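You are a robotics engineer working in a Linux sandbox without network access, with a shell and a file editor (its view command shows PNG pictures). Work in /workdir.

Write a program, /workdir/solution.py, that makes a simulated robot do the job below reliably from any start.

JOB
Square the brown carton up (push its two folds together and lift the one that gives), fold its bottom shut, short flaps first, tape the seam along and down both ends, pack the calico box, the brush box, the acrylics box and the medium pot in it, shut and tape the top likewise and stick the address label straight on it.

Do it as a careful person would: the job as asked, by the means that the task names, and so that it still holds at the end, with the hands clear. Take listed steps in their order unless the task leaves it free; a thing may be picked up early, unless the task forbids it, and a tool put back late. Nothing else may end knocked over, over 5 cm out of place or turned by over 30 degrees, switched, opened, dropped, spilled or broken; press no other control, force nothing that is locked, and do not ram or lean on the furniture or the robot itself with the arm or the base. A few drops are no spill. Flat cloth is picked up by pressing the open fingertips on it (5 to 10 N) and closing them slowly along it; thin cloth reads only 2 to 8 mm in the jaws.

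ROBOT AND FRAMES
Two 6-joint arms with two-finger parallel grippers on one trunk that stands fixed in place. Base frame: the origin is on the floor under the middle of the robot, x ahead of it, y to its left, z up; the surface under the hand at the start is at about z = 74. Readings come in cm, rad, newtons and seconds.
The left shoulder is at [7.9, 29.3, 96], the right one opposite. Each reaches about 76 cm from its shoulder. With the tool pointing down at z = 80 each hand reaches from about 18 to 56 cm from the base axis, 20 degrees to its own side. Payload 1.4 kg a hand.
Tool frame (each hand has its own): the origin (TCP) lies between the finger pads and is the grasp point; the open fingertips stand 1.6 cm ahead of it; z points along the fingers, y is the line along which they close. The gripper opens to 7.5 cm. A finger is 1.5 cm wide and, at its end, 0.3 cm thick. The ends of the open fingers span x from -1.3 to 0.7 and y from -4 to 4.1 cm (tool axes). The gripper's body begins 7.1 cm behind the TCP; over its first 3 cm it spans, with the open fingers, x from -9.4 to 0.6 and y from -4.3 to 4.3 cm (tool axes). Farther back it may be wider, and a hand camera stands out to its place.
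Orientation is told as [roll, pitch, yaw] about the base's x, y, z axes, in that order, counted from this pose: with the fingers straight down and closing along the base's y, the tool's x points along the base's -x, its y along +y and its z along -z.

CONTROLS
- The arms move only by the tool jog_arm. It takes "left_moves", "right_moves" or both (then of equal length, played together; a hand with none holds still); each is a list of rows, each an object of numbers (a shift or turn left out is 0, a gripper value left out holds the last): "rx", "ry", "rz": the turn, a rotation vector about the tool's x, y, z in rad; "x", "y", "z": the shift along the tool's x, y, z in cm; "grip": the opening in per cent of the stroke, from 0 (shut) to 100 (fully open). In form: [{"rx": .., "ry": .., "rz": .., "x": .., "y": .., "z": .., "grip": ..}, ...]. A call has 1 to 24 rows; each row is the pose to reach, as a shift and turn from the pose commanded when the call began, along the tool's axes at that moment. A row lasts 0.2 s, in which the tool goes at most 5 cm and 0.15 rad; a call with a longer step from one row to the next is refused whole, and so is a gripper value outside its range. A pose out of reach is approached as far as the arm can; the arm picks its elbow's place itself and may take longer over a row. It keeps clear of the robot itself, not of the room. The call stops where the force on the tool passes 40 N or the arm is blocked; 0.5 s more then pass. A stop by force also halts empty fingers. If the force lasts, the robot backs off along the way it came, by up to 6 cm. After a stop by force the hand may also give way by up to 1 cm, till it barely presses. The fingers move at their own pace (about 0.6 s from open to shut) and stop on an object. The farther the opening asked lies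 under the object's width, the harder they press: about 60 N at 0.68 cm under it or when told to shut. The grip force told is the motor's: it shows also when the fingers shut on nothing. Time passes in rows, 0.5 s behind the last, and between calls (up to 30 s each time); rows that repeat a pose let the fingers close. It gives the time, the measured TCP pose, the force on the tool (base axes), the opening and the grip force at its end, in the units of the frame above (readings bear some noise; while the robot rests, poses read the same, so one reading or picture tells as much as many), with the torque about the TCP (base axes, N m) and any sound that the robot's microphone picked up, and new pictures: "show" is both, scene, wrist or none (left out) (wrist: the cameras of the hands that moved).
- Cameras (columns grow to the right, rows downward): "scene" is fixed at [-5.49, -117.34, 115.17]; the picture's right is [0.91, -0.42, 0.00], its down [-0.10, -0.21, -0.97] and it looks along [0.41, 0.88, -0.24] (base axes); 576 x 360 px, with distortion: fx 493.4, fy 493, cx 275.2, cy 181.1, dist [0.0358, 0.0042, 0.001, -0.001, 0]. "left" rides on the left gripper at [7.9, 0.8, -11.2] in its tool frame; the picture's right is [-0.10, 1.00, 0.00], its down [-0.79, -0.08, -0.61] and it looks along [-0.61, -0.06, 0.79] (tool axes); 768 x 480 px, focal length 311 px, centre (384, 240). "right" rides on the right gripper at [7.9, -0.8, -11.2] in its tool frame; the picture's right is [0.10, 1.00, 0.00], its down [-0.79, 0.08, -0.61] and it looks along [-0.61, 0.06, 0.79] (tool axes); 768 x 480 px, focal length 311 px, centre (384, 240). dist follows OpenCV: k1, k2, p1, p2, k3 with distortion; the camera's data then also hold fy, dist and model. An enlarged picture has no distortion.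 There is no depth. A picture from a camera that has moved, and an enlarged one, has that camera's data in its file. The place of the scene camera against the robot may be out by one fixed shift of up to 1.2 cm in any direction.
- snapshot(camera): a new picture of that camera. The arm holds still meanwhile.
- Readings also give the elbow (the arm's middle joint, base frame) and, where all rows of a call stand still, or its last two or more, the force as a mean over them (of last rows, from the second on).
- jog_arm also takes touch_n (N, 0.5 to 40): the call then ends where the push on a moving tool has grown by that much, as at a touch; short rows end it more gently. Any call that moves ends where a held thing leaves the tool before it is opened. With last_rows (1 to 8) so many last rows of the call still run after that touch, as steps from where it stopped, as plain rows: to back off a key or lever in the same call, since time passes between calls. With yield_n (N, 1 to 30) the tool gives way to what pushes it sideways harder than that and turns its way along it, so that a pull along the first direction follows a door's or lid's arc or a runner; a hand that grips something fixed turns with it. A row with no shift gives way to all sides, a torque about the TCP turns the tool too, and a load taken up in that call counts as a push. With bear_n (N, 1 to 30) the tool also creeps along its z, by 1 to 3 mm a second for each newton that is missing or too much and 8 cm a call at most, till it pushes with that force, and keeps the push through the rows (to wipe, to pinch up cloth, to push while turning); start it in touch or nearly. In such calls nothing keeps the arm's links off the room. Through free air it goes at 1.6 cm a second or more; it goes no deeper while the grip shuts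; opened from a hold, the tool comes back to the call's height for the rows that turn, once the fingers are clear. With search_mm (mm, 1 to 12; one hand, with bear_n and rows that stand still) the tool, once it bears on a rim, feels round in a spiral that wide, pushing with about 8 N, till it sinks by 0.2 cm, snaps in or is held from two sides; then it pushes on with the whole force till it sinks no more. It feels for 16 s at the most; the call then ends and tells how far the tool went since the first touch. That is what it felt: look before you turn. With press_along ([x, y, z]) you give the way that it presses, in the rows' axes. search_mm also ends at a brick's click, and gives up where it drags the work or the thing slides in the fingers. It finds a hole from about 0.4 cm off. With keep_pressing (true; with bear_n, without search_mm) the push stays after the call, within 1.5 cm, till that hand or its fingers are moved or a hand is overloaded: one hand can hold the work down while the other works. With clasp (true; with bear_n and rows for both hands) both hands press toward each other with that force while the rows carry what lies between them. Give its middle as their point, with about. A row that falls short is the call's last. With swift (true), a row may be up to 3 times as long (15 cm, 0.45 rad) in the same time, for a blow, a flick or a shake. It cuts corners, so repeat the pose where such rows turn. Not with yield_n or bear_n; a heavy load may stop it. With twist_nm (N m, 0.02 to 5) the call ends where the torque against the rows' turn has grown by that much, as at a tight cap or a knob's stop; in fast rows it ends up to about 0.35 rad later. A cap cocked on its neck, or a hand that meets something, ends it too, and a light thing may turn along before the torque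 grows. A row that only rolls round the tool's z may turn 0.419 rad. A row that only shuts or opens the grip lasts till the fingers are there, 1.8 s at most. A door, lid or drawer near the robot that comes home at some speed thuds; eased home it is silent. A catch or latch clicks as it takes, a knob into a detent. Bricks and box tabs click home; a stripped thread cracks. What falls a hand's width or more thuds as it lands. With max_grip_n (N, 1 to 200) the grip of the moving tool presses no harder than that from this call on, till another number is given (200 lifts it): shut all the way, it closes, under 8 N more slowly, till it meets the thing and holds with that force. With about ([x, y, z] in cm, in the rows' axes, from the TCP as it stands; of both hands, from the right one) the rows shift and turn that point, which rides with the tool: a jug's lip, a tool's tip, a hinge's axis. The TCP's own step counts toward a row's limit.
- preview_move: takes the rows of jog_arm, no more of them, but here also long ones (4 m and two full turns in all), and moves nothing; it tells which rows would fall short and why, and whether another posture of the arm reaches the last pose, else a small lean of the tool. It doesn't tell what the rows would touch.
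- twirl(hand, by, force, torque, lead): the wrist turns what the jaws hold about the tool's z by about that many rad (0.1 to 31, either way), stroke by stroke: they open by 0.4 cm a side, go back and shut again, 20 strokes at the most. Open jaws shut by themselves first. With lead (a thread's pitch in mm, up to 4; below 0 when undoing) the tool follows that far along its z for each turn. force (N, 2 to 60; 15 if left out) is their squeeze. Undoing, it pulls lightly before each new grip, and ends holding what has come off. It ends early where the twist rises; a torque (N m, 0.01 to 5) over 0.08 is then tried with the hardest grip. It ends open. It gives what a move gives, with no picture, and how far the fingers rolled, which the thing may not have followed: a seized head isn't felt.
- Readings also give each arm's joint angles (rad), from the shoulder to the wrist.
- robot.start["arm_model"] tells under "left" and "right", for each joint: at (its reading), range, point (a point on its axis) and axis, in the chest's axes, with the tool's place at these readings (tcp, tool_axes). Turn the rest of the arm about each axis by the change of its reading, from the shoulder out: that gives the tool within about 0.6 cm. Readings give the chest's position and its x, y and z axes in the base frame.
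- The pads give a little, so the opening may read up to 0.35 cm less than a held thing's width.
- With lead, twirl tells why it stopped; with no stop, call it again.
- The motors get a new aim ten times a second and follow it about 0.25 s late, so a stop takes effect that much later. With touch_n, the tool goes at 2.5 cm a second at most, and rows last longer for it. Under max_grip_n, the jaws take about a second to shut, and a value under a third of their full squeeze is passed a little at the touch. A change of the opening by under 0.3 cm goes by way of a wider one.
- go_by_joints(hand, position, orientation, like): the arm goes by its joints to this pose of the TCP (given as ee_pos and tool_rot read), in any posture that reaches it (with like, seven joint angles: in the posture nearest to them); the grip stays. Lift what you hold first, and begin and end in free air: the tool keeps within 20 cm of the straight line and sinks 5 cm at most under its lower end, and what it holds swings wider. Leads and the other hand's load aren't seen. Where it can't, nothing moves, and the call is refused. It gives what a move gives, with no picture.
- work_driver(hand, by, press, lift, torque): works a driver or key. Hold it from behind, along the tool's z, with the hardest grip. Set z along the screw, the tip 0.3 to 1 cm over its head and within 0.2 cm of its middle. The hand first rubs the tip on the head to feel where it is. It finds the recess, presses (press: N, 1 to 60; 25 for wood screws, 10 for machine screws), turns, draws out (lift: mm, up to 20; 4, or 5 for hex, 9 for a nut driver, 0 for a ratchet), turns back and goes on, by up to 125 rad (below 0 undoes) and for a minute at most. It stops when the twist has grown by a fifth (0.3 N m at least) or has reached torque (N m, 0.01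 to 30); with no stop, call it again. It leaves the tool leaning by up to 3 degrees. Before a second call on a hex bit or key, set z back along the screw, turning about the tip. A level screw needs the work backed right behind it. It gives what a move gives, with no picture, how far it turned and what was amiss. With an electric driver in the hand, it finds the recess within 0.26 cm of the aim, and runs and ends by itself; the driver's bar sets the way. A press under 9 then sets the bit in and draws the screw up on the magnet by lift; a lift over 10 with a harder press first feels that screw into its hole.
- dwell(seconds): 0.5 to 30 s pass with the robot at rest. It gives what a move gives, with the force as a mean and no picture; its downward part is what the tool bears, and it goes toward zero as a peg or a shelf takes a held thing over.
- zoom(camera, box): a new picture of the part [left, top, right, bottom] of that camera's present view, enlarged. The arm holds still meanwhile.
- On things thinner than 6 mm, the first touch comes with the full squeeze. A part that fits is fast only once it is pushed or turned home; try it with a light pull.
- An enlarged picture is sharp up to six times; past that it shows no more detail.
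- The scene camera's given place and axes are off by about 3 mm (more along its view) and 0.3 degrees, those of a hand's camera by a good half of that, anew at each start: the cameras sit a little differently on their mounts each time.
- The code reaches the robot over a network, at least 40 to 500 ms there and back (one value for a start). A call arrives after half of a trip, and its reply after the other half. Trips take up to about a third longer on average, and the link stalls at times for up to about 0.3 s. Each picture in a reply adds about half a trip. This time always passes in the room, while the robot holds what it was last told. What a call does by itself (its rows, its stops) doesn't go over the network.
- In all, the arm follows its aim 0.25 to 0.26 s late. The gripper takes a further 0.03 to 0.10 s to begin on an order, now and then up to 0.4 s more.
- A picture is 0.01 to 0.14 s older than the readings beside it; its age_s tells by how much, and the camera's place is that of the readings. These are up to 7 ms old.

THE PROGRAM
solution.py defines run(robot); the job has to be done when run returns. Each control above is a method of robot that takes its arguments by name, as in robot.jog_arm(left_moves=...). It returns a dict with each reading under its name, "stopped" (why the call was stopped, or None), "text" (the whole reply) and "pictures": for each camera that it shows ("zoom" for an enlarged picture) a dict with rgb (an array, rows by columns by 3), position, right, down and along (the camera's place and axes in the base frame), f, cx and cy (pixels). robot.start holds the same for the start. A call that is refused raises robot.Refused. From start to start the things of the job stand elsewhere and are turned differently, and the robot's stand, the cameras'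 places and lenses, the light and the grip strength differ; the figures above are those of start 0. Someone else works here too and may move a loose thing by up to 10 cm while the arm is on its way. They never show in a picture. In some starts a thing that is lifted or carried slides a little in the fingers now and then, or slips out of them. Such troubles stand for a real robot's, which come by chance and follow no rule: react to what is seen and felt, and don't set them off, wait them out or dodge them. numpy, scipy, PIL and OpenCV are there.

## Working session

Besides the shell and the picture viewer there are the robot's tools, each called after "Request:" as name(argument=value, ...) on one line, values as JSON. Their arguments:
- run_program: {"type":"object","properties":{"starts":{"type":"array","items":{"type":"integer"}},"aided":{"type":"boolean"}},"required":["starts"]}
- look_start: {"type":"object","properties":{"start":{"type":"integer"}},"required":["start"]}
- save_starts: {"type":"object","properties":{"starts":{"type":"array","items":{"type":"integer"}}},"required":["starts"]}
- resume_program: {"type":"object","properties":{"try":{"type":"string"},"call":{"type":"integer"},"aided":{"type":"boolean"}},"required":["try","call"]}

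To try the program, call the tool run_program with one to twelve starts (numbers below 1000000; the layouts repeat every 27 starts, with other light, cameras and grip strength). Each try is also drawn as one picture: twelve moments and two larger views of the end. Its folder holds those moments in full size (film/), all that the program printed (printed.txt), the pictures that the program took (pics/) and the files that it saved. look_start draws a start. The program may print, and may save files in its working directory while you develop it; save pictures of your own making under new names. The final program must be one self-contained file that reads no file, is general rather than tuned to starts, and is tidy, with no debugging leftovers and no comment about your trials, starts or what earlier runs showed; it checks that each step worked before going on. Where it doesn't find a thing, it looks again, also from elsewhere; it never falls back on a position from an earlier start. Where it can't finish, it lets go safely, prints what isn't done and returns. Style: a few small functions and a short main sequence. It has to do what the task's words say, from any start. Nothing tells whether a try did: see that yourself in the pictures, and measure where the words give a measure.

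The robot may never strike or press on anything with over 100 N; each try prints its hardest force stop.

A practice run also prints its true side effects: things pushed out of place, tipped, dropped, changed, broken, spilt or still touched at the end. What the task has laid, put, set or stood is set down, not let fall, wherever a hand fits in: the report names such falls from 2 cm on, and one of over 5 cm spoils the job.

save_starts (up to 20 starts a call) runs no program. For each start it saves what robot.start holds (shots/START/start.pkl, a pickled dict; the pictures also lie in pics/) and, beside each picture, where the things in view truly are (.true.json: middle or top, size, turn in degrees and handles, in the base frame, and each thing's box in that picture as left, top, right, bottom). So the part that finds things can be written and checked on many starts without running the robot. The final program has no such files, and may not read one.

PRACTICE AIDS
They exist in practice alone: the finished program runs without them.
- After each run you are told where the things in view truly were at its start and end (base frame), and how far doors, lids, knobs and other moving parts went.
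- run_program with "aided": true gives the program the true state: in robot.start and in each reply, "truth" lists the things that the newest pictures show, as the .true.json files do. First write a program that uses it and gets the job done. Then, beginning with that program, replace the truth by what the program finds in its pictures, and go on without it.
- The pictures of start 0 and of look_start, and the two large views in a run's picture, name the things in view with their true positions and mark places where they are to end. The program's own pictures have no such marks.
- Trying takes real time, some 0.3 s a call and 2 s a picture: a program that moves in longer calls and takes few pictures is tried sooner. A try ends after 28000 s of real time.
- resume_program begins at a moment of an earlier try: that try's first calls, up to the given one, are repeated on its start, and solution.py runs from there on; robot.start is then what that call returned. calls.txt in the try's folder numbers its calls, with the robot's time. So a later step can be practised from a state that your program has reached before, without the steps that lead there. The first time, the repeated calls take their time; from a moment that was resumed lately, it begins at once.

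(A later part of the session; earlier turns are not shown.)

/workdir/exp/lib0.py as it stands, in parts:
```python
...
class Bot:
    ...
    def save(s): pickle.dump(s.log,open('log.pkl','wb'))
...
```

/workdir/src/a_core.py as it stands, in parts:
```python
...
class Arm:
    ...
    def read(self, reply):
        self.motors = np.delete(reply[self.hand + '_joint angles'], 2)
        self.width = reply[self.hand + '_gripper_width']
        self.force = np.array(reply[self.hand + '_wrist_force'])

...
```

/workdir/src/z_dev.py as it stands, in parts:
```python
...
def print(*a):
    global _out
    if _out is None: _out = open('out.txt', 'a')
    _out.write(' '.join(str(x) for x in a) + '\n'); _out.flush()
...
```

View /workdir/runs/123_start187/film.png

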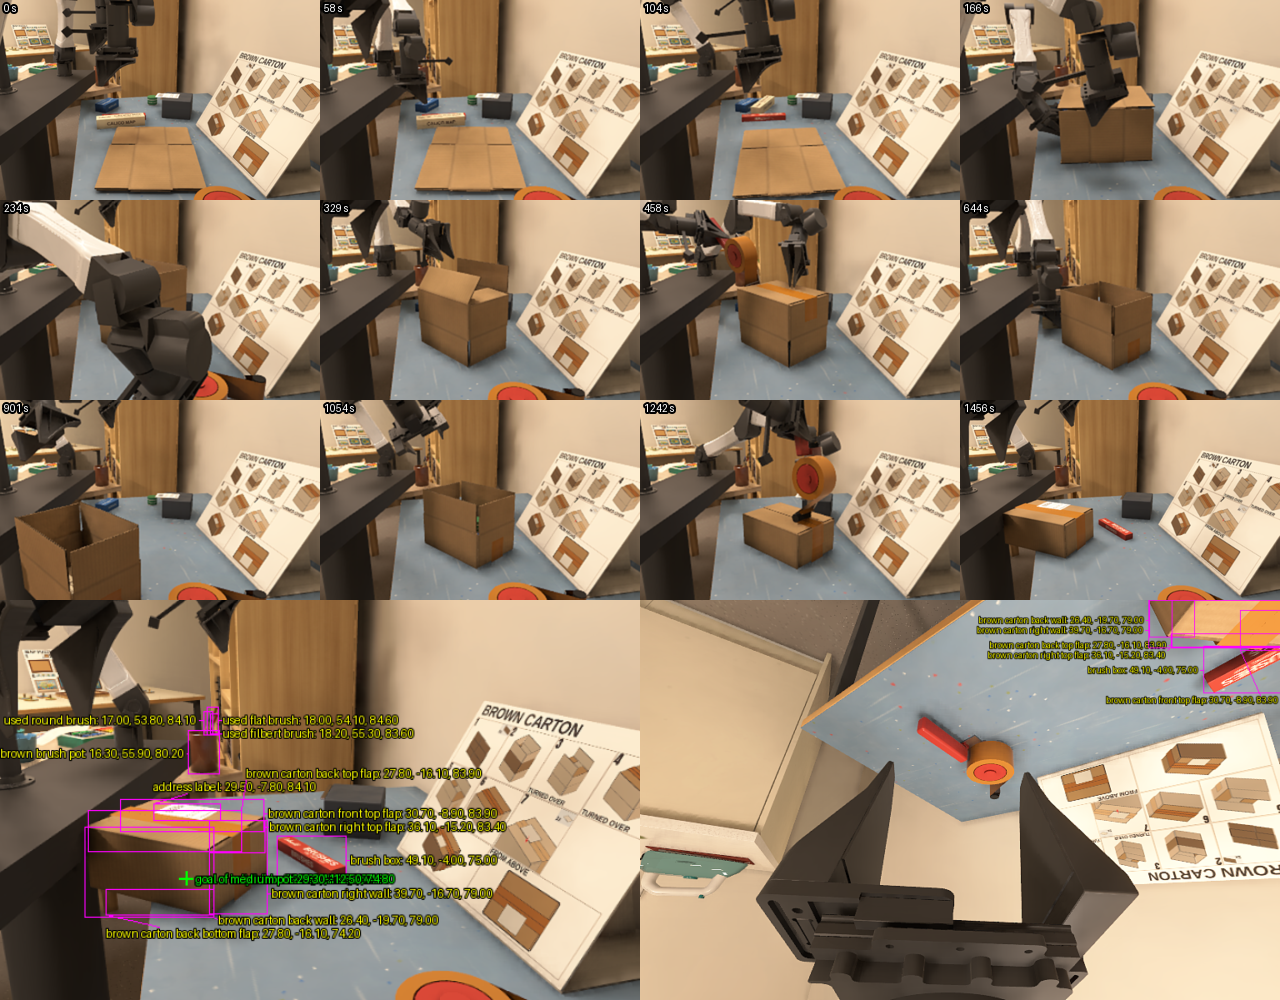

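```bash
cd /workdir && cat > pm <<'E'
#!/usr/bin/env python3
# ./pm RUN:START from to [cols] [width]: montage of pics
import sys,glob
from PIL import Image,ImageDraw
d='runs/'+sys.argv[1].replace(':','_start'); a,b=int(sys.argv[2]),int(sys.argv[3]); cols=int(sys.argv[4]) if sys.argv[4:] else 4; W=int(sys.argv[5]) if sys.argv[5:] else 400
fs=[f for f in sorted(glob.glob(d+'/pics/*.png')) if a<=int(f.split('/')[-1][:3])<=b]; H=W*480//768
out=Image.new('RGB',(W*cols,H*((len(fs)+cols-1)//cols)))
for k,f in enumerate(fs):
    im=Image.open(f).convert('RGB').resize((W,H),Image.LANCZOS); ImageDraw.Draw(im).text((4,4),f.split('/')[-1][:5],fill='cyan'); out.paste(im,(k%cols*W,k//cols*H))
out.save('tmp/m.png')
E
chmod +x pm; ./pm 123:187 305 376
```

```text
(no output)
```

View /workdir/tmp/m.png

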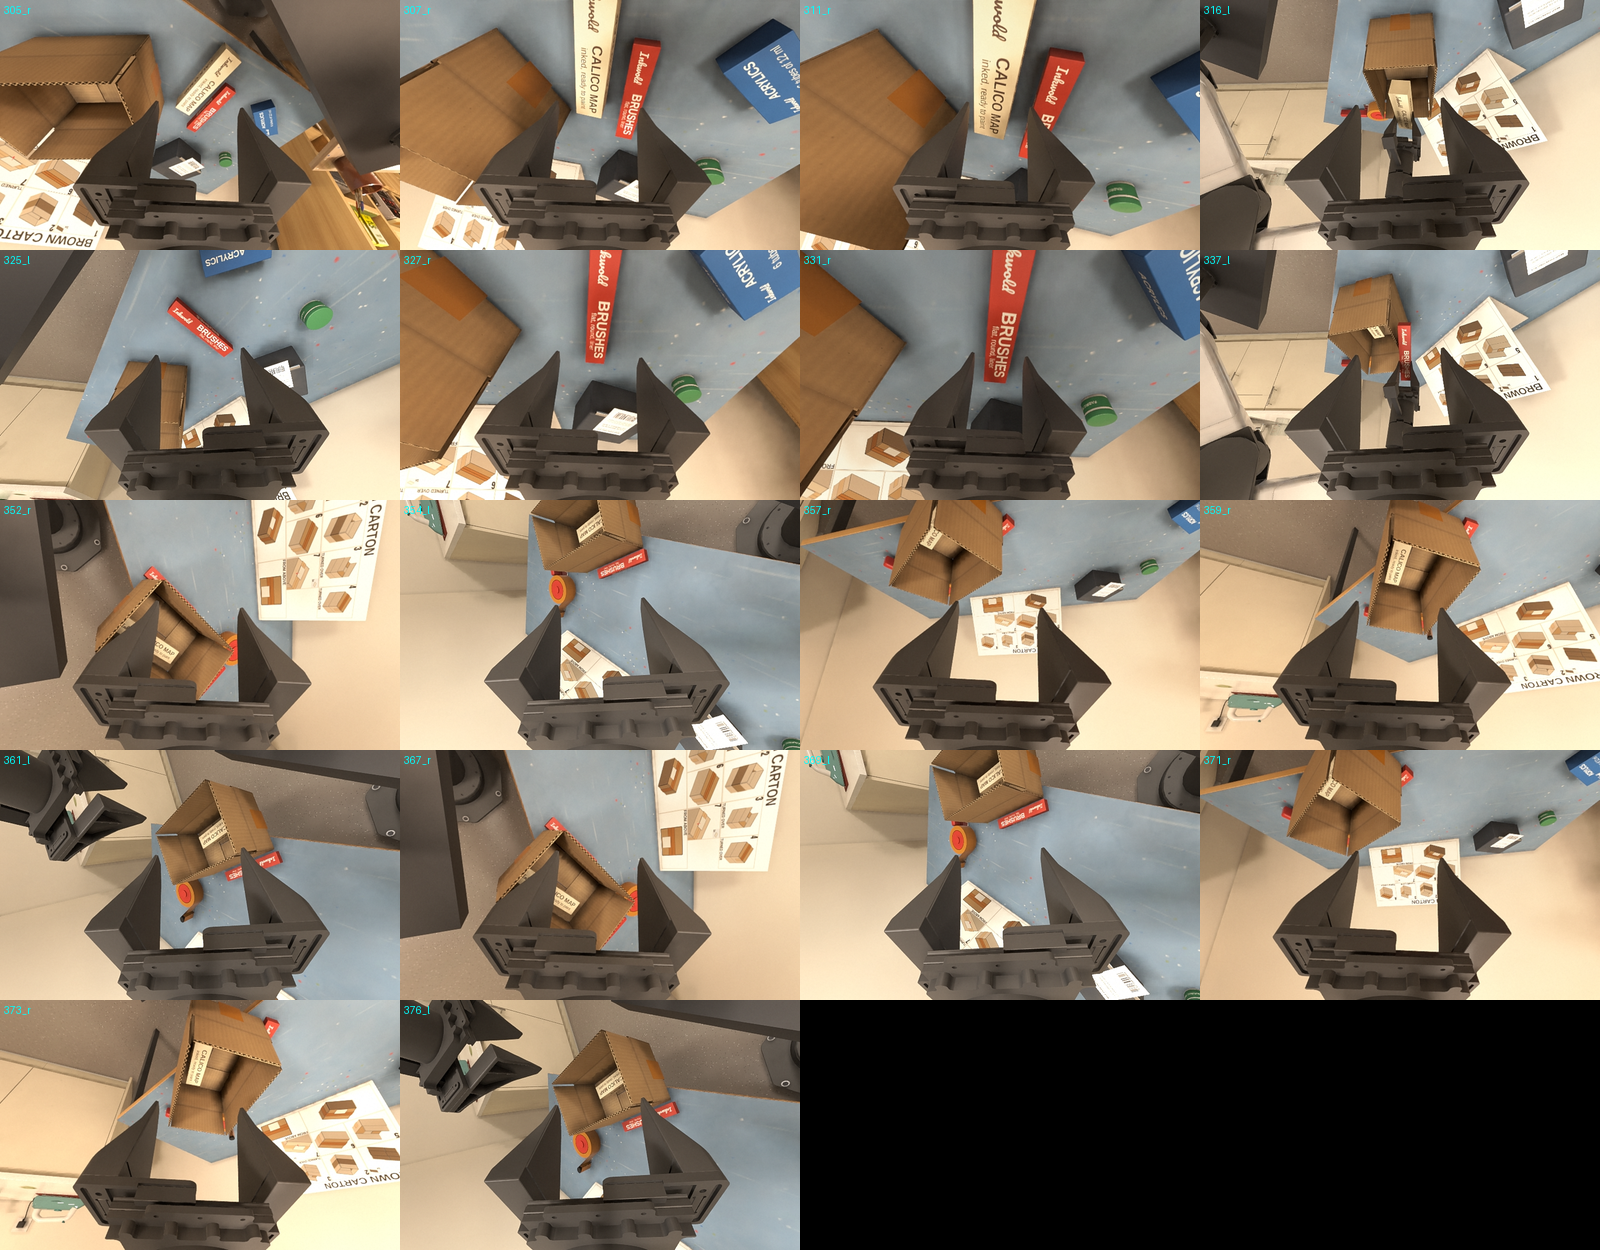

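```bash
cd /workdir && ./pm 123:187 569 631 5 320 && python3 - <<'E'
from PIL import Image
import json
d='runs/123_start187/pics/'
m=Image.open('tmp/m.png'); out=Image.new('RGB',(1600,m.size[1]+600)); out.paste(m,(0,600))
for k,f in enumerate(('316_left','337_left')):
    out.paste(Image.open(d+f+'.png').crop((200,10,600,310)).resize((800,600),Image.LANCZOS),(800*k,0))
out.save('tmp/m.png')
print(open(d+'337_left.json').read()[:600])
E
sed -n 1,420p src/a_core.py
```

```text
{"position": [23.1, 9.98, 115.41], "right": [0.7778, 0.6281, -0.0213], "down": [0.2678, -0.3006, 0.9154], "along": [0.5686, -0.7177, -0.4021], "f": 310.8, "cx": 384.0, "cy": 240.0, "age_s": 0.044}
import contextlib
import copy
import itertools
import re

import cv2
import numpy as np
from scipy import sparse
from scipy.optimize import least_squares
from scipy.sparse.csgraph import connected_components
from scipy.spatial.transform import Rotation

HANDS = ('left', 'right')
TABLE = 74.0

# ---------------------------------------------------------------- geometry


def turn(axis, degrees):
    """The pose that turns about x, y or z."""
    i, j = {'x': (1, 2), 'y': (2, 0), 'z': (0, 1)}[axis]
    c, s = np.cos(np.radians(degrees)), np.sin(np.radians(degrees))
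    T = np.eye(4)
    T[i, i], T[i, j], T[j, i], T[j, j] = c, -s, s, c
    return T


def shift(x=0.0, y=0.0, z=0.0):
    T = np.eye(4)
    T[:3, 3] = x, y, z
    return T


def pose(position, R):
    T = shift(*position)
    T[:3, :3] = R
    return T


def inv(T):
    return pose(-T[:3, :3].T @ T[:3, 3], T[:3, :3].T)


def apply(T, points):
    return np.asarray(points, float) @ T[:3, :3].T + T[:3, 3]


def unit(v):
    return np.asarray(v, float) / np.linalg.norm(v, axis=-1, keepdims=True)


def rotvec(R):
    return Rotation.from_matrix(R[:3, :3]).as_rotvec()


def matrix(vector):
    return cv2.Rodrigues(np.asarray(vector, float))[0]


def blend(A, B, s):
    return pose(A[:3, 3] * (1 - s) + B[:3, 3] * s, matrix(s * rotvec(B @ inv(A))) @ A[:3, :3])


def gap(A, B):
    """Distance (cm) and angle (degrees) between two poses."""
    cosine = (np.trace(A[:3, :3].T @ B[:3, :3]) - 1) / 2
    return np.linalg.norm(A[:3, 3] - B[:3, 3]), np.degrees(np.arccos(np.clip(cosine, -1, 1)))


def close(A, B, distance, angle):
    return np.all(np.less(gap(A, B), (distance, angle)))


def wrap(degrees, period=360.0):
    return (degrees + period / 2) % period - period / 2


def heading(v):
    return np.degrees(np.arctan2(v[1], v[0]))


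def toward(bearing, dip):
    return (turn('z', bearing) @ turn('y', dip))[:3, 0]


def on_table(x, y, bearing):
    return shift(x, y, TABLE) @ turn('z', bearing)


def lattice(*axes):
    return np.stack(np.meshgrid(*axes, indexing='ij'), -1).reshape(-1, len(axes)).astype(float)


# ---------------------------------------------------------------- the arms

LIMITS = np.array([[-2.583, 3.019], [-1.536, 2.059], [0.56, 3.054],
                   [-1.536, 1.536], [0.035, 3.107], [-2.059, 2.059]])
FRICTION = np.radians([0.35, 1.1, 0.96, 0.83, 0.72, 0.62])  # how far each motor trails its aim
PLAY = np.radians([0.36, 0.1, 0.06, 0.38, 0.36, 0.87])      # how far each link can trail its motor
LEAD = FRICTION + PLAY * np.tanh(FRICTION / 0.01)
STIFFNESS = np.array([8000, 8000, 8000, 1000, 1000, 1000])  # N cm per rad
TIP = np.array([-0.3, 0.0, 1.6])
EDGE = np.array([0.55, 0.0, 1.6])                           # the end of the fingers' straight edge
DOWN = turn('y', 180)
FREE = np.zeros(3)
UP = np.array([0.0, 0.0, 1.0])
PARK = {'left': [-0.3, -0.5, 1.85, 1.2, 1.57, 0], 'right': [-0.45, -0.35, 1.85, 1.2, 1.57, 0]}


def hull(width):
    """Points on the outside of a hand with its jaws so far open."""
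    finger = [[x, width / 2 + y, z] for back, y, z in ((-1, 0.3, 1.6), (-2.9, 0.8, -2), (-6, 1.4, -4.5), (-9.4, 2.1, -7))
              for x in (back, back / 2, 0.6)]
    return np.r_[finger, np.multiply(finger, [1, -1, 1]), lattice((-9.4, -4.4, 0.6), (-4.4, 0, 4.4), (-7.1, -10)),
                 lattice((5, 9.6), (-1.9, 1.9), (-10.4, -12.9)), lattice((-8, -1), (-3.5, 3.5), (-14, -19))]


class Unfinished(Exception):
    """A step of the job has not worked."""


def require(condition, trouble):
    if not condition:
        raise Unfinished(trouble)


class Arm:
    """One arm's kinematics and what is known of its state."""

    def __init__(self, hand, start):
        self.hand, self.side = hand, 1 if hand == 'right' else -1
        self.base = np.array([6.0, -30.0 * self.side, 96.0])
        self.offset, self.drift = np.zeros(6), np.zeros(3)
        self.hold(None)
        self.read(start)
        self.sent, self.astray = self.motors, False
        self.relax()
        view = start['pictures'][hand]
        axes = Rotation.from_matrix(np.array([view['right'], view['down'], view['along']]).T)
        self.camera = inv(self.fk(self.motors)) @ pose(view['position'], axes.as_matrix())
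        self.grey = np.median(view['rgb'][380:450, 250:500], axis=(0, 1))   # the gripper's own colour

    def read(self, reply):
        self.motors = np.delete(reply[self.hand + '_joint angles'], 2)
        self.width = reply[self.hand + '_gripper_width']
        self.force = np.array(reply[self.hand + '_wrist_force'])

    def hold(self, thing, grasp=None):
        self.load, self.grasp, self.tip = thing, grasp, TIP

    def check_load(self):
        thing = self.load
        if thing and np.abs(self.width - thing.widths).min() > 0.6:
            thing.values = np.r_[(self.pose @ inv(self.grasp))[:2, 3], thing.values[2]]
            self.hold(None)
            raise Unfinished(f'the {thing.name} is not in the fingers')

    def relax(self):
        """Aim at where the arm is."""
        self.aim, self.goal = self.motors, self.joints
        self.lead, self.bias, self.give = np.zeros((3, 6))
        self.push = np.zeros(3)

    def row(self, aim, width):
        step = inv(self.fk(self.sent)) @ self.fk(aim)
        row = dict(zip(('x', 'y', 'z', 'rx', 'ry', 'rz'), map(float, np.r_[step[:3, 3], rotvec(step)])))
        return row if width is None else dict(row, grip=float(np.clip(width / 0.075, 0, 100)))

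    @property
    def joints(self):
        """The true joint angles: the motors', their zero errors and the gears' play."""
        return self.motors + self.offset + PLAY * np.tanh((self.motors - self.sent) / 0.01)

    @property
    def pose(self):
        return self.fk(self.joints)

    @property
    def lag(self):
        return gap(self.pose, self.fk(self.goal))[0]

    def bracing(self, way, share=0.6):
        """Stages in which the hand stays and meets a share of the other hand's sideways push along a way."""
        return [(self.fk(self.goal), self.push * UP - [share, share, 0] * push) for _, push in way]

    def chain(self, q):
        """The tool's pose, and a point on and the direction of each joint's axis."""
        d, s = np.degrees(q), self.side
        links = [shift(*self.base + self.drift) @ turn('z', s * d[0]), shift(2) @ turn('y', d[1]),
                 shift(z=26.4) @ turn('y', d[2]), shift(-6, 0, 24.5) @ turn('y', d[3]),
                 shift(z=7.4) @ turn('x', s * (d[4] - 90)), turn('z', s * d[5])]
        frames = np.array(list(itertools.accumulate(links, np.matmul)))
        axes = frames[range(6), :3, [2, 1, 1, 1, 0, 2]] * np.array([s, 1, 1, 1, s, s])[:, None]
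        return frames[5] @ shift(4.4, 0, 16.63), frames[:, :3, 3], axes

    def fk(self, q):
        return self.chain(q)[0]

    def ik(self, T):
        """Joint angles for a pose, and the room (rad) left to the nearest limit."""
        wrist = apply(T, [-4.4, 0, -16.63]) - self.base - self.drift
        yaw = np.arctan2(wrist[1], wrist[0])
        R = (turn('z', -np.degrees(yaw)) @ T)[:3, :3]
        pitch = np.arctan2(R[0, 2], R[2, 2]) % (2 * np.pi)
        bend = -np.arcsin(np.clip(R[1, 2], -1, 1))
        roll = np.arctan2(R[1, 0], R[1, 1])
        r = np.hypot(*wrist[:2]) - 2 - 7.4 * np.sin(pitch)
        z = wrist[2] - 7.4 * np.cos(pitch)
        upper, fore, crook = 26.4, np.hypot(24.5, 6), np.arctan2(6, 24.5)
        cosine = (r * r + z * z - upper ** 2 - fore ** 2) / (2 * upper * fore)
        elbow = np.arccos(np.clip(cosine, -1, 1))
        lift = np.arctan2(r, z) - np.arctan2(fore * np.sin(elbow), upper + fore * np.cos(elbow))
        q = np.array([self.side * yaw, lift, elbow + crook, pitch - lift - elbow - crook,
                      np.pi / 2 + self.side * bend, self.side * roll])
        motors = q - self.offset
        room = min(np.min(motors - LIMITS[:, 0]), np.min(LIMITS[:, 1] - motors))
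        return q, room - 3 * max(cosine - 1, 0)

    def outline(self, T, width):
        """Points on the outside of the hand, its wrist motor and the forearm at a pose."""
        _, points, axes = self.chain(self.ik(T)[0])
        spine = np.r_[[points[4] - 6.5 * self.side * axes[4]], np.linspace(points[2], points[3], 5)]
        return np.r_[apply(T, hull(width)), np.concatenate(spine[:, None] + lattice(*[(-3, 3)] * 3))]

    def body_room(self, T):
        """How far the arm keeps from the trunk and the beam under the shoulders, truly and as its motors read."""
        x, y, z = np.r_[self.outline(T, 7.5), self.outline(self.fk(self.ik(T)[0] - self.offset), 7.5) - self.drift].T
        return min(np.hypot(x, y).min() - 7, np.hypot(np.maximum(x - 11, 0), np.maximum(z - 90, 0)).min())

    def extent(self):
        """Points on the outside of the hand and of its load, in the tool's frame."""
        return np.r_[hull(self.width), apply(inv(self.grasp), self.load.foot())] if self.load else hull(self.width)

    def vantage(self, target, distance, slope=85, bearing=None, obstacles=()):
        """The posture in which the camera sees a point from a distance, as near to that slope as it can."""
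        facing = shift(*target) @ turn('z', heading(target - self.base) if bearing is None else bearing)
        sight = self.camera @ turn('x', 15) @ turn('z', -90) @ shift(z=distance)
        options = []
        for dip, roll in itertools.product(range(20, 95, 5), (0, 45, -45, 90, -90)):
            T = facing @ turn('y', 90 + dip) @ turn('z', roll) @ inv(sight)
            q, room = self.ik(T)
            hand = self.outline(self.fk(self.posture(q)), 7.5)
            clear = min([2.5] + [thing.distance(hand) for thing in obstacles])
            options.append((300 * min(room, 0.08) + 100 * clear + 10 * min(self.body_room(T), 6) - abs(dip - slope), q))
        return max(options, key=lambda option: option[0])[1]

    def within_reach(self, T, room=0.05):
        """A pose, turned outward about the tip as far as the reach demands."""
        tip = apply(T, self.tip)
        axis = unit(np.cross(T[:3, 2], tip - self.base))
        leans = [0] if self.ik(T)[1] > room else np.arange(0, 0.9, 0.025)
        options = {lean: pose(tip, matrix(lean * axis)) @ shift(*-tip) @ T for lean in leans}
        return options[max(leans, key=lambda lean: min(self.ik(options[lean])[1], room) - 0.5 * lean)]

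    def posture(self, end):
        """The joint angles nearest to a pose, or to other joint angles, within the limits."""
        return np.clip(self.ik(self.within_reach(end))[0] if np.ndim(end) == 2 else end, *LIMITS.T + self.offset)

    def route(self, end, over):
        """Postures that take the hand and its load up to a height over the table, across and down to an end."""
        def raised(q, share=1.0):
            T, rise = self.fk(q), 0
            for _ in range(2):
                rise += max(TABLE + over - apply(self.fk(self.posture(shift(z=rise) @ T)), extent)[:, 2].min(), 0)
            return self.posture(shift(z=share * rise) @ T) if share * rise > 0 else q
        end, shares, extent = self.posture(end), (0, 0.2, 0.4, 0.7), self.extent()
        return np.array([raised(self.goal, s) for s in shares] + [raised(q) for q in np.linspace(self.goal, end, 7)]
                        + [raised(end, s) for s in shares[::-1]])

    def stages(self, way):
        """The (pose, push) pairs of a way, from the present goal on."""
        stages = [(self.fk(self.goal), self.push)]
        for stage in way if isinstance(way, list) else [way]:
            T, push = stage if isinstance(stage, tuple) else (stage, stages[-1][1])
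            stages.append((T, np.array(push, float)))
        return stages

    def aim_for(self, q, push):
        """The motors' aim that takes the joints on to q against their friction."""
        self.push = push
        give = self.strain(q)
        self.lead = np.clip(self.lead + 4 * (q - self.goal) + give - self.give, -LEAD, LEAD)
        self.goal, self.give = q, give
        aim = q - self.offset + self.lead + self.bias + give
        return np.clip(aim, LIMITS[:, 0] + 0.01, LIMITS[:, 1] - 0.01)

    def strain(self, q):
        """How far the soft joints give under the load and under the push that the tip is to exert."""
        T, points, axes = self.chain(q)
        torques = np.cross(axes, apply(T, self.tip) - points) @ self.push
        if self.load:
            middle = apply(T @ inv(self.grasp), self.load.solids[-1].mean(0))
            torques += np.cross(axes, middle - points)[:, 2] * self.load.weight
        return torques / STIFFNESS

    def felt(self):
        """The push that the tip exerts, told by how far the joints are off their aims."""
        T, points, axes = self.chain(self.joints)
        give = np.cross(axes, apply(T, self.tip) - points) / STIFFNESS[:, None]
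        extra = self.sent - self.motors - self.strain(self.joints) - self.lead * FRICTION / LEAD
        return self.push + np.linalg.lstsq(give / FRICTION[:, None], extra / FRICTION, rcond=None)[0]


class Rig:
    """Moves the hands along paths of true poses and takes pictures."""

    def __init__(self, robot):
        self.robot = robot
        self.arms = {hand: Arm(hand, robot.start) for hand in HANDS}
        self.left, self.right = self.arms['left'], self.arms['right']
        self.reply = robot.start

    def free_arms(self):
        return [arm for arm in self.arms.values() if not (arm.load or arm.push.any())]

    def play(self, aims, grips=None, **options):
        """Run rows of motor aims, with jaw widths spread over them."""
        count = max(map(len, aims.values()))
        rows = [{hand: [aims[hand][i] if hand in aims else arm.aim, None] for hand, arm in self.arms.items()}
                for i in range(count)]
        for hand, widths in (grips or {}).items():
            widths = np.atleast_1d(widths)
            for row, s in zip(rows, np.linspace(0, 1, count)):
                row[hand][1] = np.interp(s, np.linspace(0, 1, len(widths)), widths)
        for hand, arm in self.arms.items():
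            arm.aim = rows[-1][hand][0]
        interruptions = 0
        while rows:
            rows = self.subdivide(self.subdivide(rows))
            hands = [hand for hand, arm in self.arms.items() if hand in aims or np.any(arm.sent != arm.aim)]
            stopped = self.send(rows[:24], hands, **options)
            done, short = re.search(r'row (\d+)', stopped), re.search(r'short by (\d+\.?\d*)', stopped)
            rows = rows[min(int(done[1]) if done else 24, len(rows)) - ('left the tool' in stopped):]
            interruptions += np.clip(float(short[1]) / 3, 0.3, 1) ** 2 if short else bool(stopped) + 3 * ('force' in stopped)
            strained = 'blocked' in stopped and (len(self.free_arms()) < 2 or 'blocked (' not in stopped)
            require(interruptions < 10 and (strained or re.search('^$|left the tool|out of reach|force', stopped)), stopped)

    def send(self, rows, hands, **options):
        """Run rows in one call; tells what cut them short, if anything did."""
        moves = {hand + '_moves': [self.arms[hand].row(*row[hand]) for row in rows] for hand in hands}
        self.reply = self.robot.jog_arm(**moves, **options)
        stopped, short = self.reply['stopped'], re.findall('out of reach.*', self.reply['text'])
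        for hand, arm in self.arms.items():
            arm.read(self.reply)
            arm.sent = arm.motors if stopped else rows[-1][hand][0]
            arm.astray = not stopped and (arm.astray or short and hand in hands)
            if arm.astray:
                self.anchor(arm)
        for arm in self.arms.values():
            arm.check_load()
        return stopped or ' '.join(short)

    def anchor(self, arm):
        """Rows that fall short leave the commanded pose unknown: make it the measured one."""
        arm.sent = arm.motors + arm.give + arm.lead / 2
        position, orientation, like = (self.reply[arm.hand + key] for key in ('_ee_pos', '_tool_rot', '_joint angles'))
        with contextlib.suppress(self.robot.Refused):
            self.robot.go_by_joints(hand=arm.hand, position=position, orientation=orientation, like=like)
            arm.sent, arm.astray = arm.motors, False

    def subdivide(self, rows):
        """Split rows that are longer than the controller allows."""
        short, last = [], {hand: arm.sent for hand, arm in self.arms.items()}
        for row in rows:
            gaps = [gap(arm.fk(last[hand]), arm.fk(row[hand][0])) for hand, arm in self.arms.items()]
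            n = int(np.max(np.array(gaps) / [4.6, 7.9])) + 1
            short += [{hand: [q + (last[hand] - q) * i / n, width] for hand, (q, width) in row.items()}
                      for i in reversed(range(n))]
            last = {hand: row[hand][0] for hand in row}
        return short

    def run_joints(self, paths, grips=None, hold=1, **options):
        aims = {hand: [self.arms[hand].aim_for(*step) for step in path] for hand, path in paths.items()}
        self.play({hand: a + a[-1:] * hold for hand, a in aims.items()}, grips, **options)

    def move(self, left=None, right=None, speed=15.0, **options):
        """Straight moves through a stage or a list of stages; two lists run in step.

        A stage is a pose, or a pose and the push that the tip is to exert there."""
        ways = {hand: self.arms[hand].stages(way) for hand, way in zip(HANDS, (left, right)) if way is not None}
        paths = {hand: [] for hand in ways}
        for k in range(1, max(map(len, ways.values()))):
            legs = {hand: way[k - 1] + way[k] for hand, way in ways.items()}
            sizes = np.array([(*gap(A, B), np.linalg.norm(b - a)) for A, a, B, b in legs.values()])
            n = int(np.max(sizes / [0.2 * speed, min(7.0, 0.8 * speed), 2.1])) + 1
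            for (hand, (A, a, B, b)), s in itertools.product(legs.items(), np.arange(1, n + 1) / n):
                paths[hand].append((self.arms[hand].posture(blend(A, B, s)), a + s * (b - a)))
        self.run_joints(paths, **options)

    def swing(self, left=None, right=None, over=0.0, **options):
        """Moves by the joints to poses or joint angles, keeping so high over the table on the way."""
        routes = {hand: self.arms[hand].route(end, over) for hand, end in zip(HANDS, (left, right)) if end is not None}
        steps = {hand: np.abs(np.diff(route, axis=0)).max(1) for hand, route in routes.items()}
        gone = {hand: np.r_[0, np.cumsum(step + np.minimum(step, 0.04))] for hand, step in steps.items()}
        count = max(int(gone[hand][-1] / (0.12 if self.arms[hand].load else 0.22)) for hand in routes) + 3
        shares = np.sin(np.linspace(0, np.pi / 2, count)[1:]) ** 2
        paths = {hand: np.transpose([np.interp(shares * gone[hand][-1], gone[hand], joint) for joint in route.T])
                 for hand, route in routes.items()}
        for hand in paths:
            self.arms[hand].bias = np.zeros(6)
        self.run_joints({hand: [(q, FREE) for q in path] for hand, path in paths.items()}, **options)

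    def settle(self, *hands, within=0.2, tries=3):
        """Correct what friction and load leave between the hands and their goals."""
        for _ in range(tries):
            aims = {}
            for hand in hands:
                arm = self.arms[hand]
                distance, angle = gap(arm.pose, arm.fk(arm.goal))
                if distance > within or angle > 6 * within:
                    miss = arm.goal - arm.joints
                    least = np.where(miss * arm.lead > 0, 0.002, 0.004)
                    miss[(np.abs(miss) < least) | (np.abs(arm.aim[:, None] - LIMITS).min(1) < 0.011)] = 0
                    arm.lead = np.where(miss * arm.lead < 0.8 * np.abs(miss) * LEAD, 0.8 * np.sign(miss) * LEAD, arm.lead)
                    arm.bias = arm.bias + 0.8 * miss
                    aims[hand] = [arm.aim_for(arm.goal, arm.push)] * 2
            if not aims:
                return
            self.play(aims)
```

View /workdir/tmp/m.png

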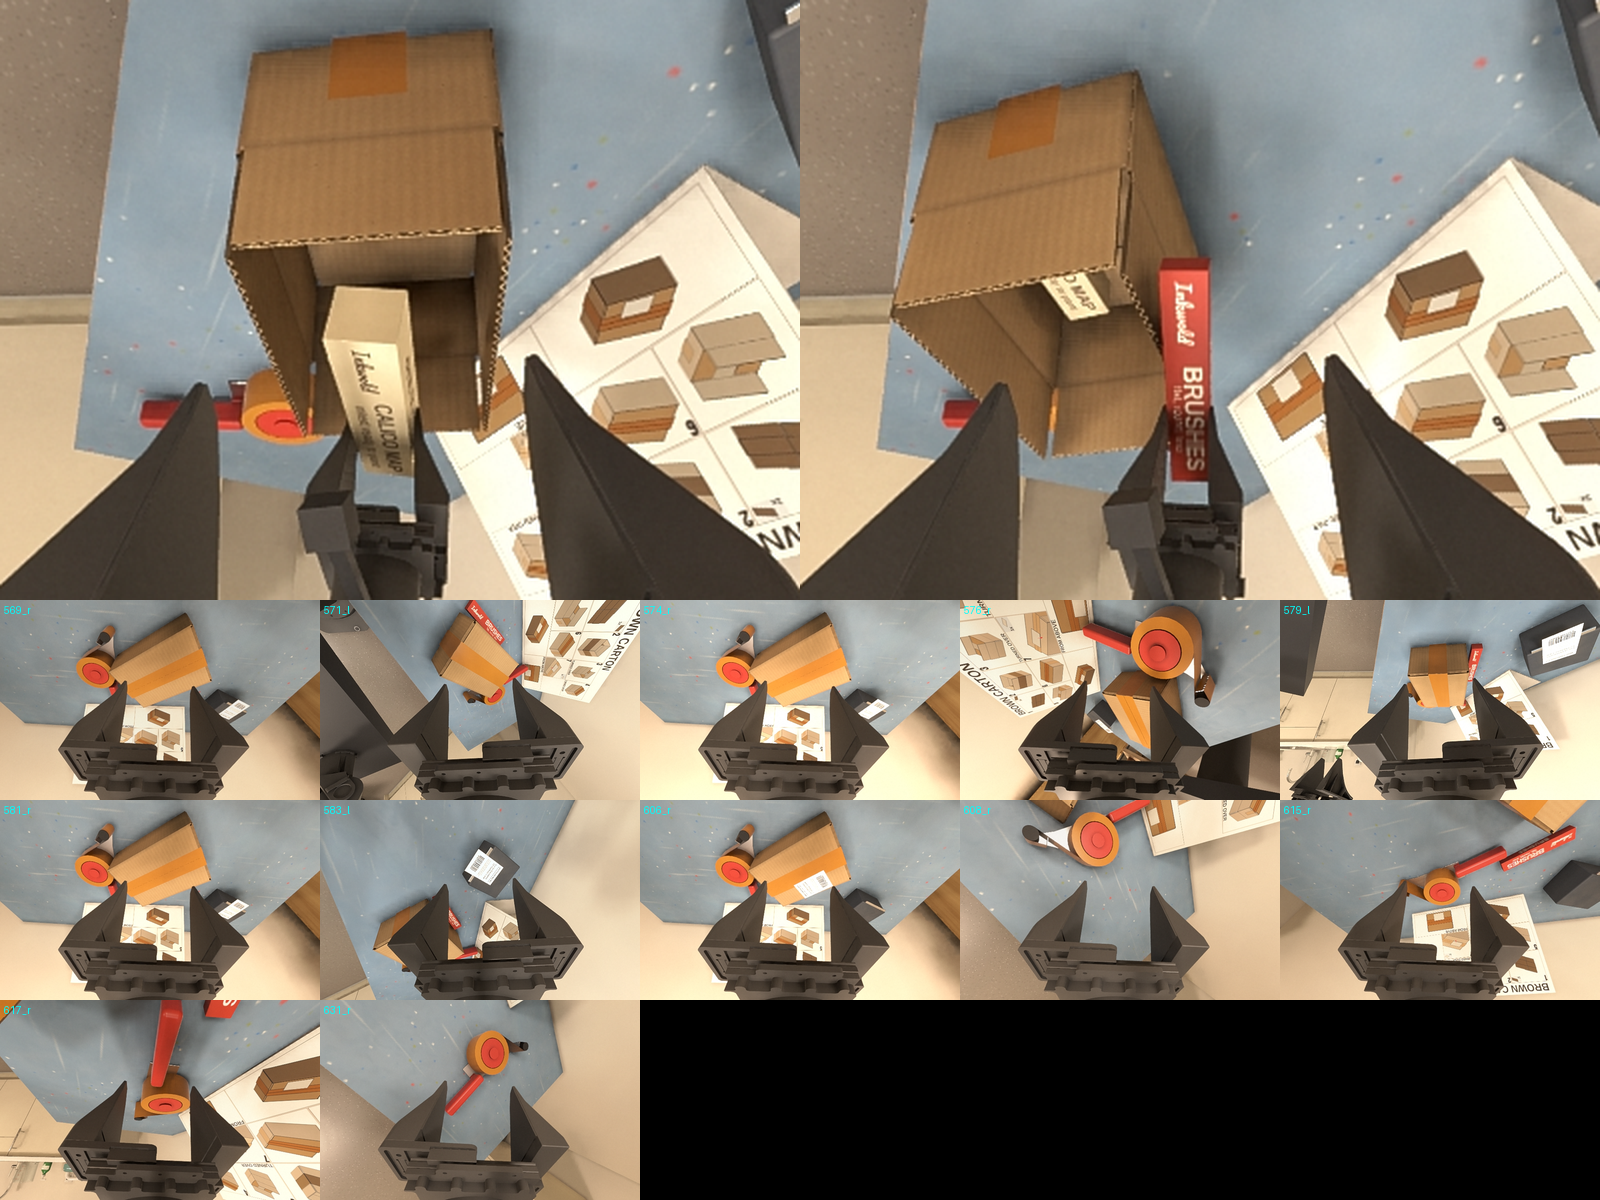

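```bash
cd /workdir && cat src/j_main.py; grep -n "^def \|^class " src/h_close.py | tr '\n' ' '; sed -n '/^def face_gun/,/^class Roller/p' src/h_close.py | head -150; tail -30 runs/123_start187/calls.txt | awk '{printf "%s %s %s; ",$1,$2,$4}'
```

```text
# ---------------------------------------------------------------- the job

JOB = {'make room': make_room,
       'square the carton up': square_up,
       'fold and tape its bottom': lambda bench: close_carton(bench, BOTTOM_UP),
       'turn it over': turn_over,
       'pack the goods': pack_goods,
       'fold and tape its top': lambda bench: close_carton(bench, UPRIGHT),
       'stick the label on': stick_label}


def persevere(bench, step):
    """Do a step; after a mishap, free the hands, look again and go on. Tells whether it got done."""
    for attempt in range(6):
        try:
            if attempt:
                bench.locate(bench.carton, bench.carton.forms(), looks=2)
            step(bench)
            return True
        except (Unfinished, bench.rig.robot.Refused) as mishap:
            print(f'Mishap: {mishap}.'); note_mishap()
            free_hands(bench)
    return False


def run(robot):
    undone = list(JOB)
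    try:
        bench = Bench(Rig(robot))
        while undone and persevere(bench, JOB[undone[0]]):
            undone.pop(0)
        if not persevere(bench, put_gun_back):
            undone.append('put the tape gun back')
        bench.travel(**PARK)
    except (Unfinished, robot.Refused) as trouble:
        print(f'Stopped: {trouble}.')
    print(f'Not done: {", ".join(undone)}.' if undone else 'The carton is packed, taped and labelled.')
5:def on_flap(side, angle, up, along=0.0, out=0.35): 11:def edge_at(point, bearing, dip, back=0.0): 16:def astride(carton, side, angle, x=-7.7, up=4.8, dip=18): 22:def against(carton, side, angle): 28:def right_tips(carton, point, dip=63, camera_side=175): 33:def on_far_flap(carton, angle, dip=63): 38:def on_right_flap(carton, angle, out=0.5): 43:def splay_long_flaps(bench): 57:def check_folded(bench, arm): 62:def crease_far_flap(bench): 76:def fold_short_flaps(bench): 90:def roll_right_flap(bench): 105:def crease_long_flap(bench, side, press): 115:def crease_right_flap(bench): 124:def short_flaps_in(carton): 128:def held_shut(bench, arm, flaps): 137:def press_right_flap(bench, rest): 145:def fold_long_flaps(bench): 157:def fold_flaps(bench): 174:def bar_long_flaps(bench): 190:def swivel_needed(bench, place): 199:def swivel_gun(bench, by): 214:def face_gun(bench): 219:def roll_gun(bench): 240:def right_gun(bench): 250:def ready_gun(bench): 262:def take_gun(bench): 276:def put_gun_back(bench): 287:class Roller: 368:def run_tape(bench): 384:def taped(bench): 401:def close_carton(bench, stance): def face_gun(bench):
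    if by := swivel_needed(bench, bench.gun.values):
        swivel_gun(bench, by)


def roll_gun(bench):
    """Roll the fallen tape gun by its handle till it tips onto its next side."""
    rig, gun, arm = bench.rig, bench.gun, bench.rig.right

    def rolled(angle, height):
        T = on_table(*plan[2]) @ turn('x', angle - 90 * gun.quarters) @ inv(gun.rest)
        return shift(z=TABLE + height - apply(T, gun.bulk()[1])[:, 2].min()) @ T @ arm.grasp
    face_gun(bench)
    plan = bench.plan(gun, bench.places(gun, (56, -48, -44), [0], bench.others(gun), 5))
    require(plan, 'there is no room to turn the tape gun over')
    take(bench, gun, arm, plan[1])
    rig.swing(right=rolled(0, 2), over=3)
    last = (82, 56)[gun.quarters % 2]
    rig.move(right=[rolled(last / 2, 1.5), rolled(last, 1), rolled(last, 0)], speed=7)
    arm.hold(None)
    rig.grip(right=7)
    rig.move(right=[shift(z=z) @ arm.fk(arm.goal) @ shift(z=-8) for z in (0, 6)], speed=7)
    gun.values = plan[2]
    bench.locate(gun, looks=3)


def right_gun(bench):
    """Find the tape gun, and get it to lie on its plate; gives its pose."""
    bench.locate(bench.gun)
    for _ in range(5):
        if not bench.gun.quarters:
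            return bench.gun.pose
        roll_gun(bench)
    raise Unfinished('the tape gun does not turn over')


def ready_gun(bench):
    """Lay the tape gun so that the right hand can take it the way that it tapes; gives that grasp."""
    gun, arm = bench.gun, bench.rig.right
    grasp, kept = gun.grasp(180, 0, 20), [space((-12, 21), (-20, 8), bench.stand)] + bench.others(gun)
    if arm.ik(right_gun(bench) @ grasp)[1] < -0.03 or kept[0].distance(apply(gun.pose, gun.foot())) < -3:
        face_gun(bench)
        places = bench.places(gun, (58, -50, 48), range(-12, 25, 6), kept)
        require(carry(bench, gun, (place for place in places if reaches(arm, on_table(*place) @ grasp))),
                'the tape gun cannot be laid ready')
    return grasp


def take_gun(bench):
    """Take the tape gun for taping, and see how it sits in the hand."""
    gun, arm = bench.gun, bench.rig.right
    for _ in range(3):
        grasp = ready_gun(bench)
        with contextlib.suppress(Unfinished):
            take(bench, gun, arm, grasp)
            arm.hold(gun, inv(gun.pose) @ arm.pose)
            if gun.stays(bench.rig.look('right')):
                return
            let_go(bench.rig, arm, 3)
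    raise Unfinished('the tape gun cannot be taken')


def put_gun_back(bench):
    gun, place = bench.gun, bench.gun_place
    if not close(right_gun(bench), on_table(*place), 2.5, 12):
        face_gun(bench)
        by = swivel_needed(bench, place)
        carry(bench, gun, bench.places(gun, gun.swivelled(place, by), (0, -8, 8), bench.others(gun), 0.5))
        if by:
            swivel_gun(bench, wrap(place[2] - gun.values[2]))
    require(close(gun.pose, on_table(*place), 4, 22), 'the tape gun is not back in its place')


class Roller:
547 1380.6 jog_arm; 548 1386.3 jog_arm; 549 1387.1 jog_arm; 550 1387.1 snapshot; 551 1393.0 jog_arm; 552 1393.1 snapshot; 553 1399.6 jog_arm; 554 1403.2 jog_arm; 555 1408.6 jog_arm; 556 1411.8 jog_arm; 557 1417.5 jog_arm; 558 1418.4 jog_arm; 559 1418.5 snapshot; 560 1422.9 jog_arm; 561 1423.0 snapshot; 562 1424.9 jog_arm; 563 1425.9 jog_arm; 564 1426.9 jog_arm; 565 1428.7 jog_arm; 566 1429.6 jog_arm; 567 1430.8 jog_arm; 568 1436.5 jog_arm; 569 1438.7 jog_arm; 570 1440.5 jog_arm; 571 1442.6 jog_arm; 572 1444.0 jog_arm; 573 1449.6 jog_arm; 574 1451.4 jog_arm; 575 1451.5 snapshot; 576 1456.4 jog_arm; 
```

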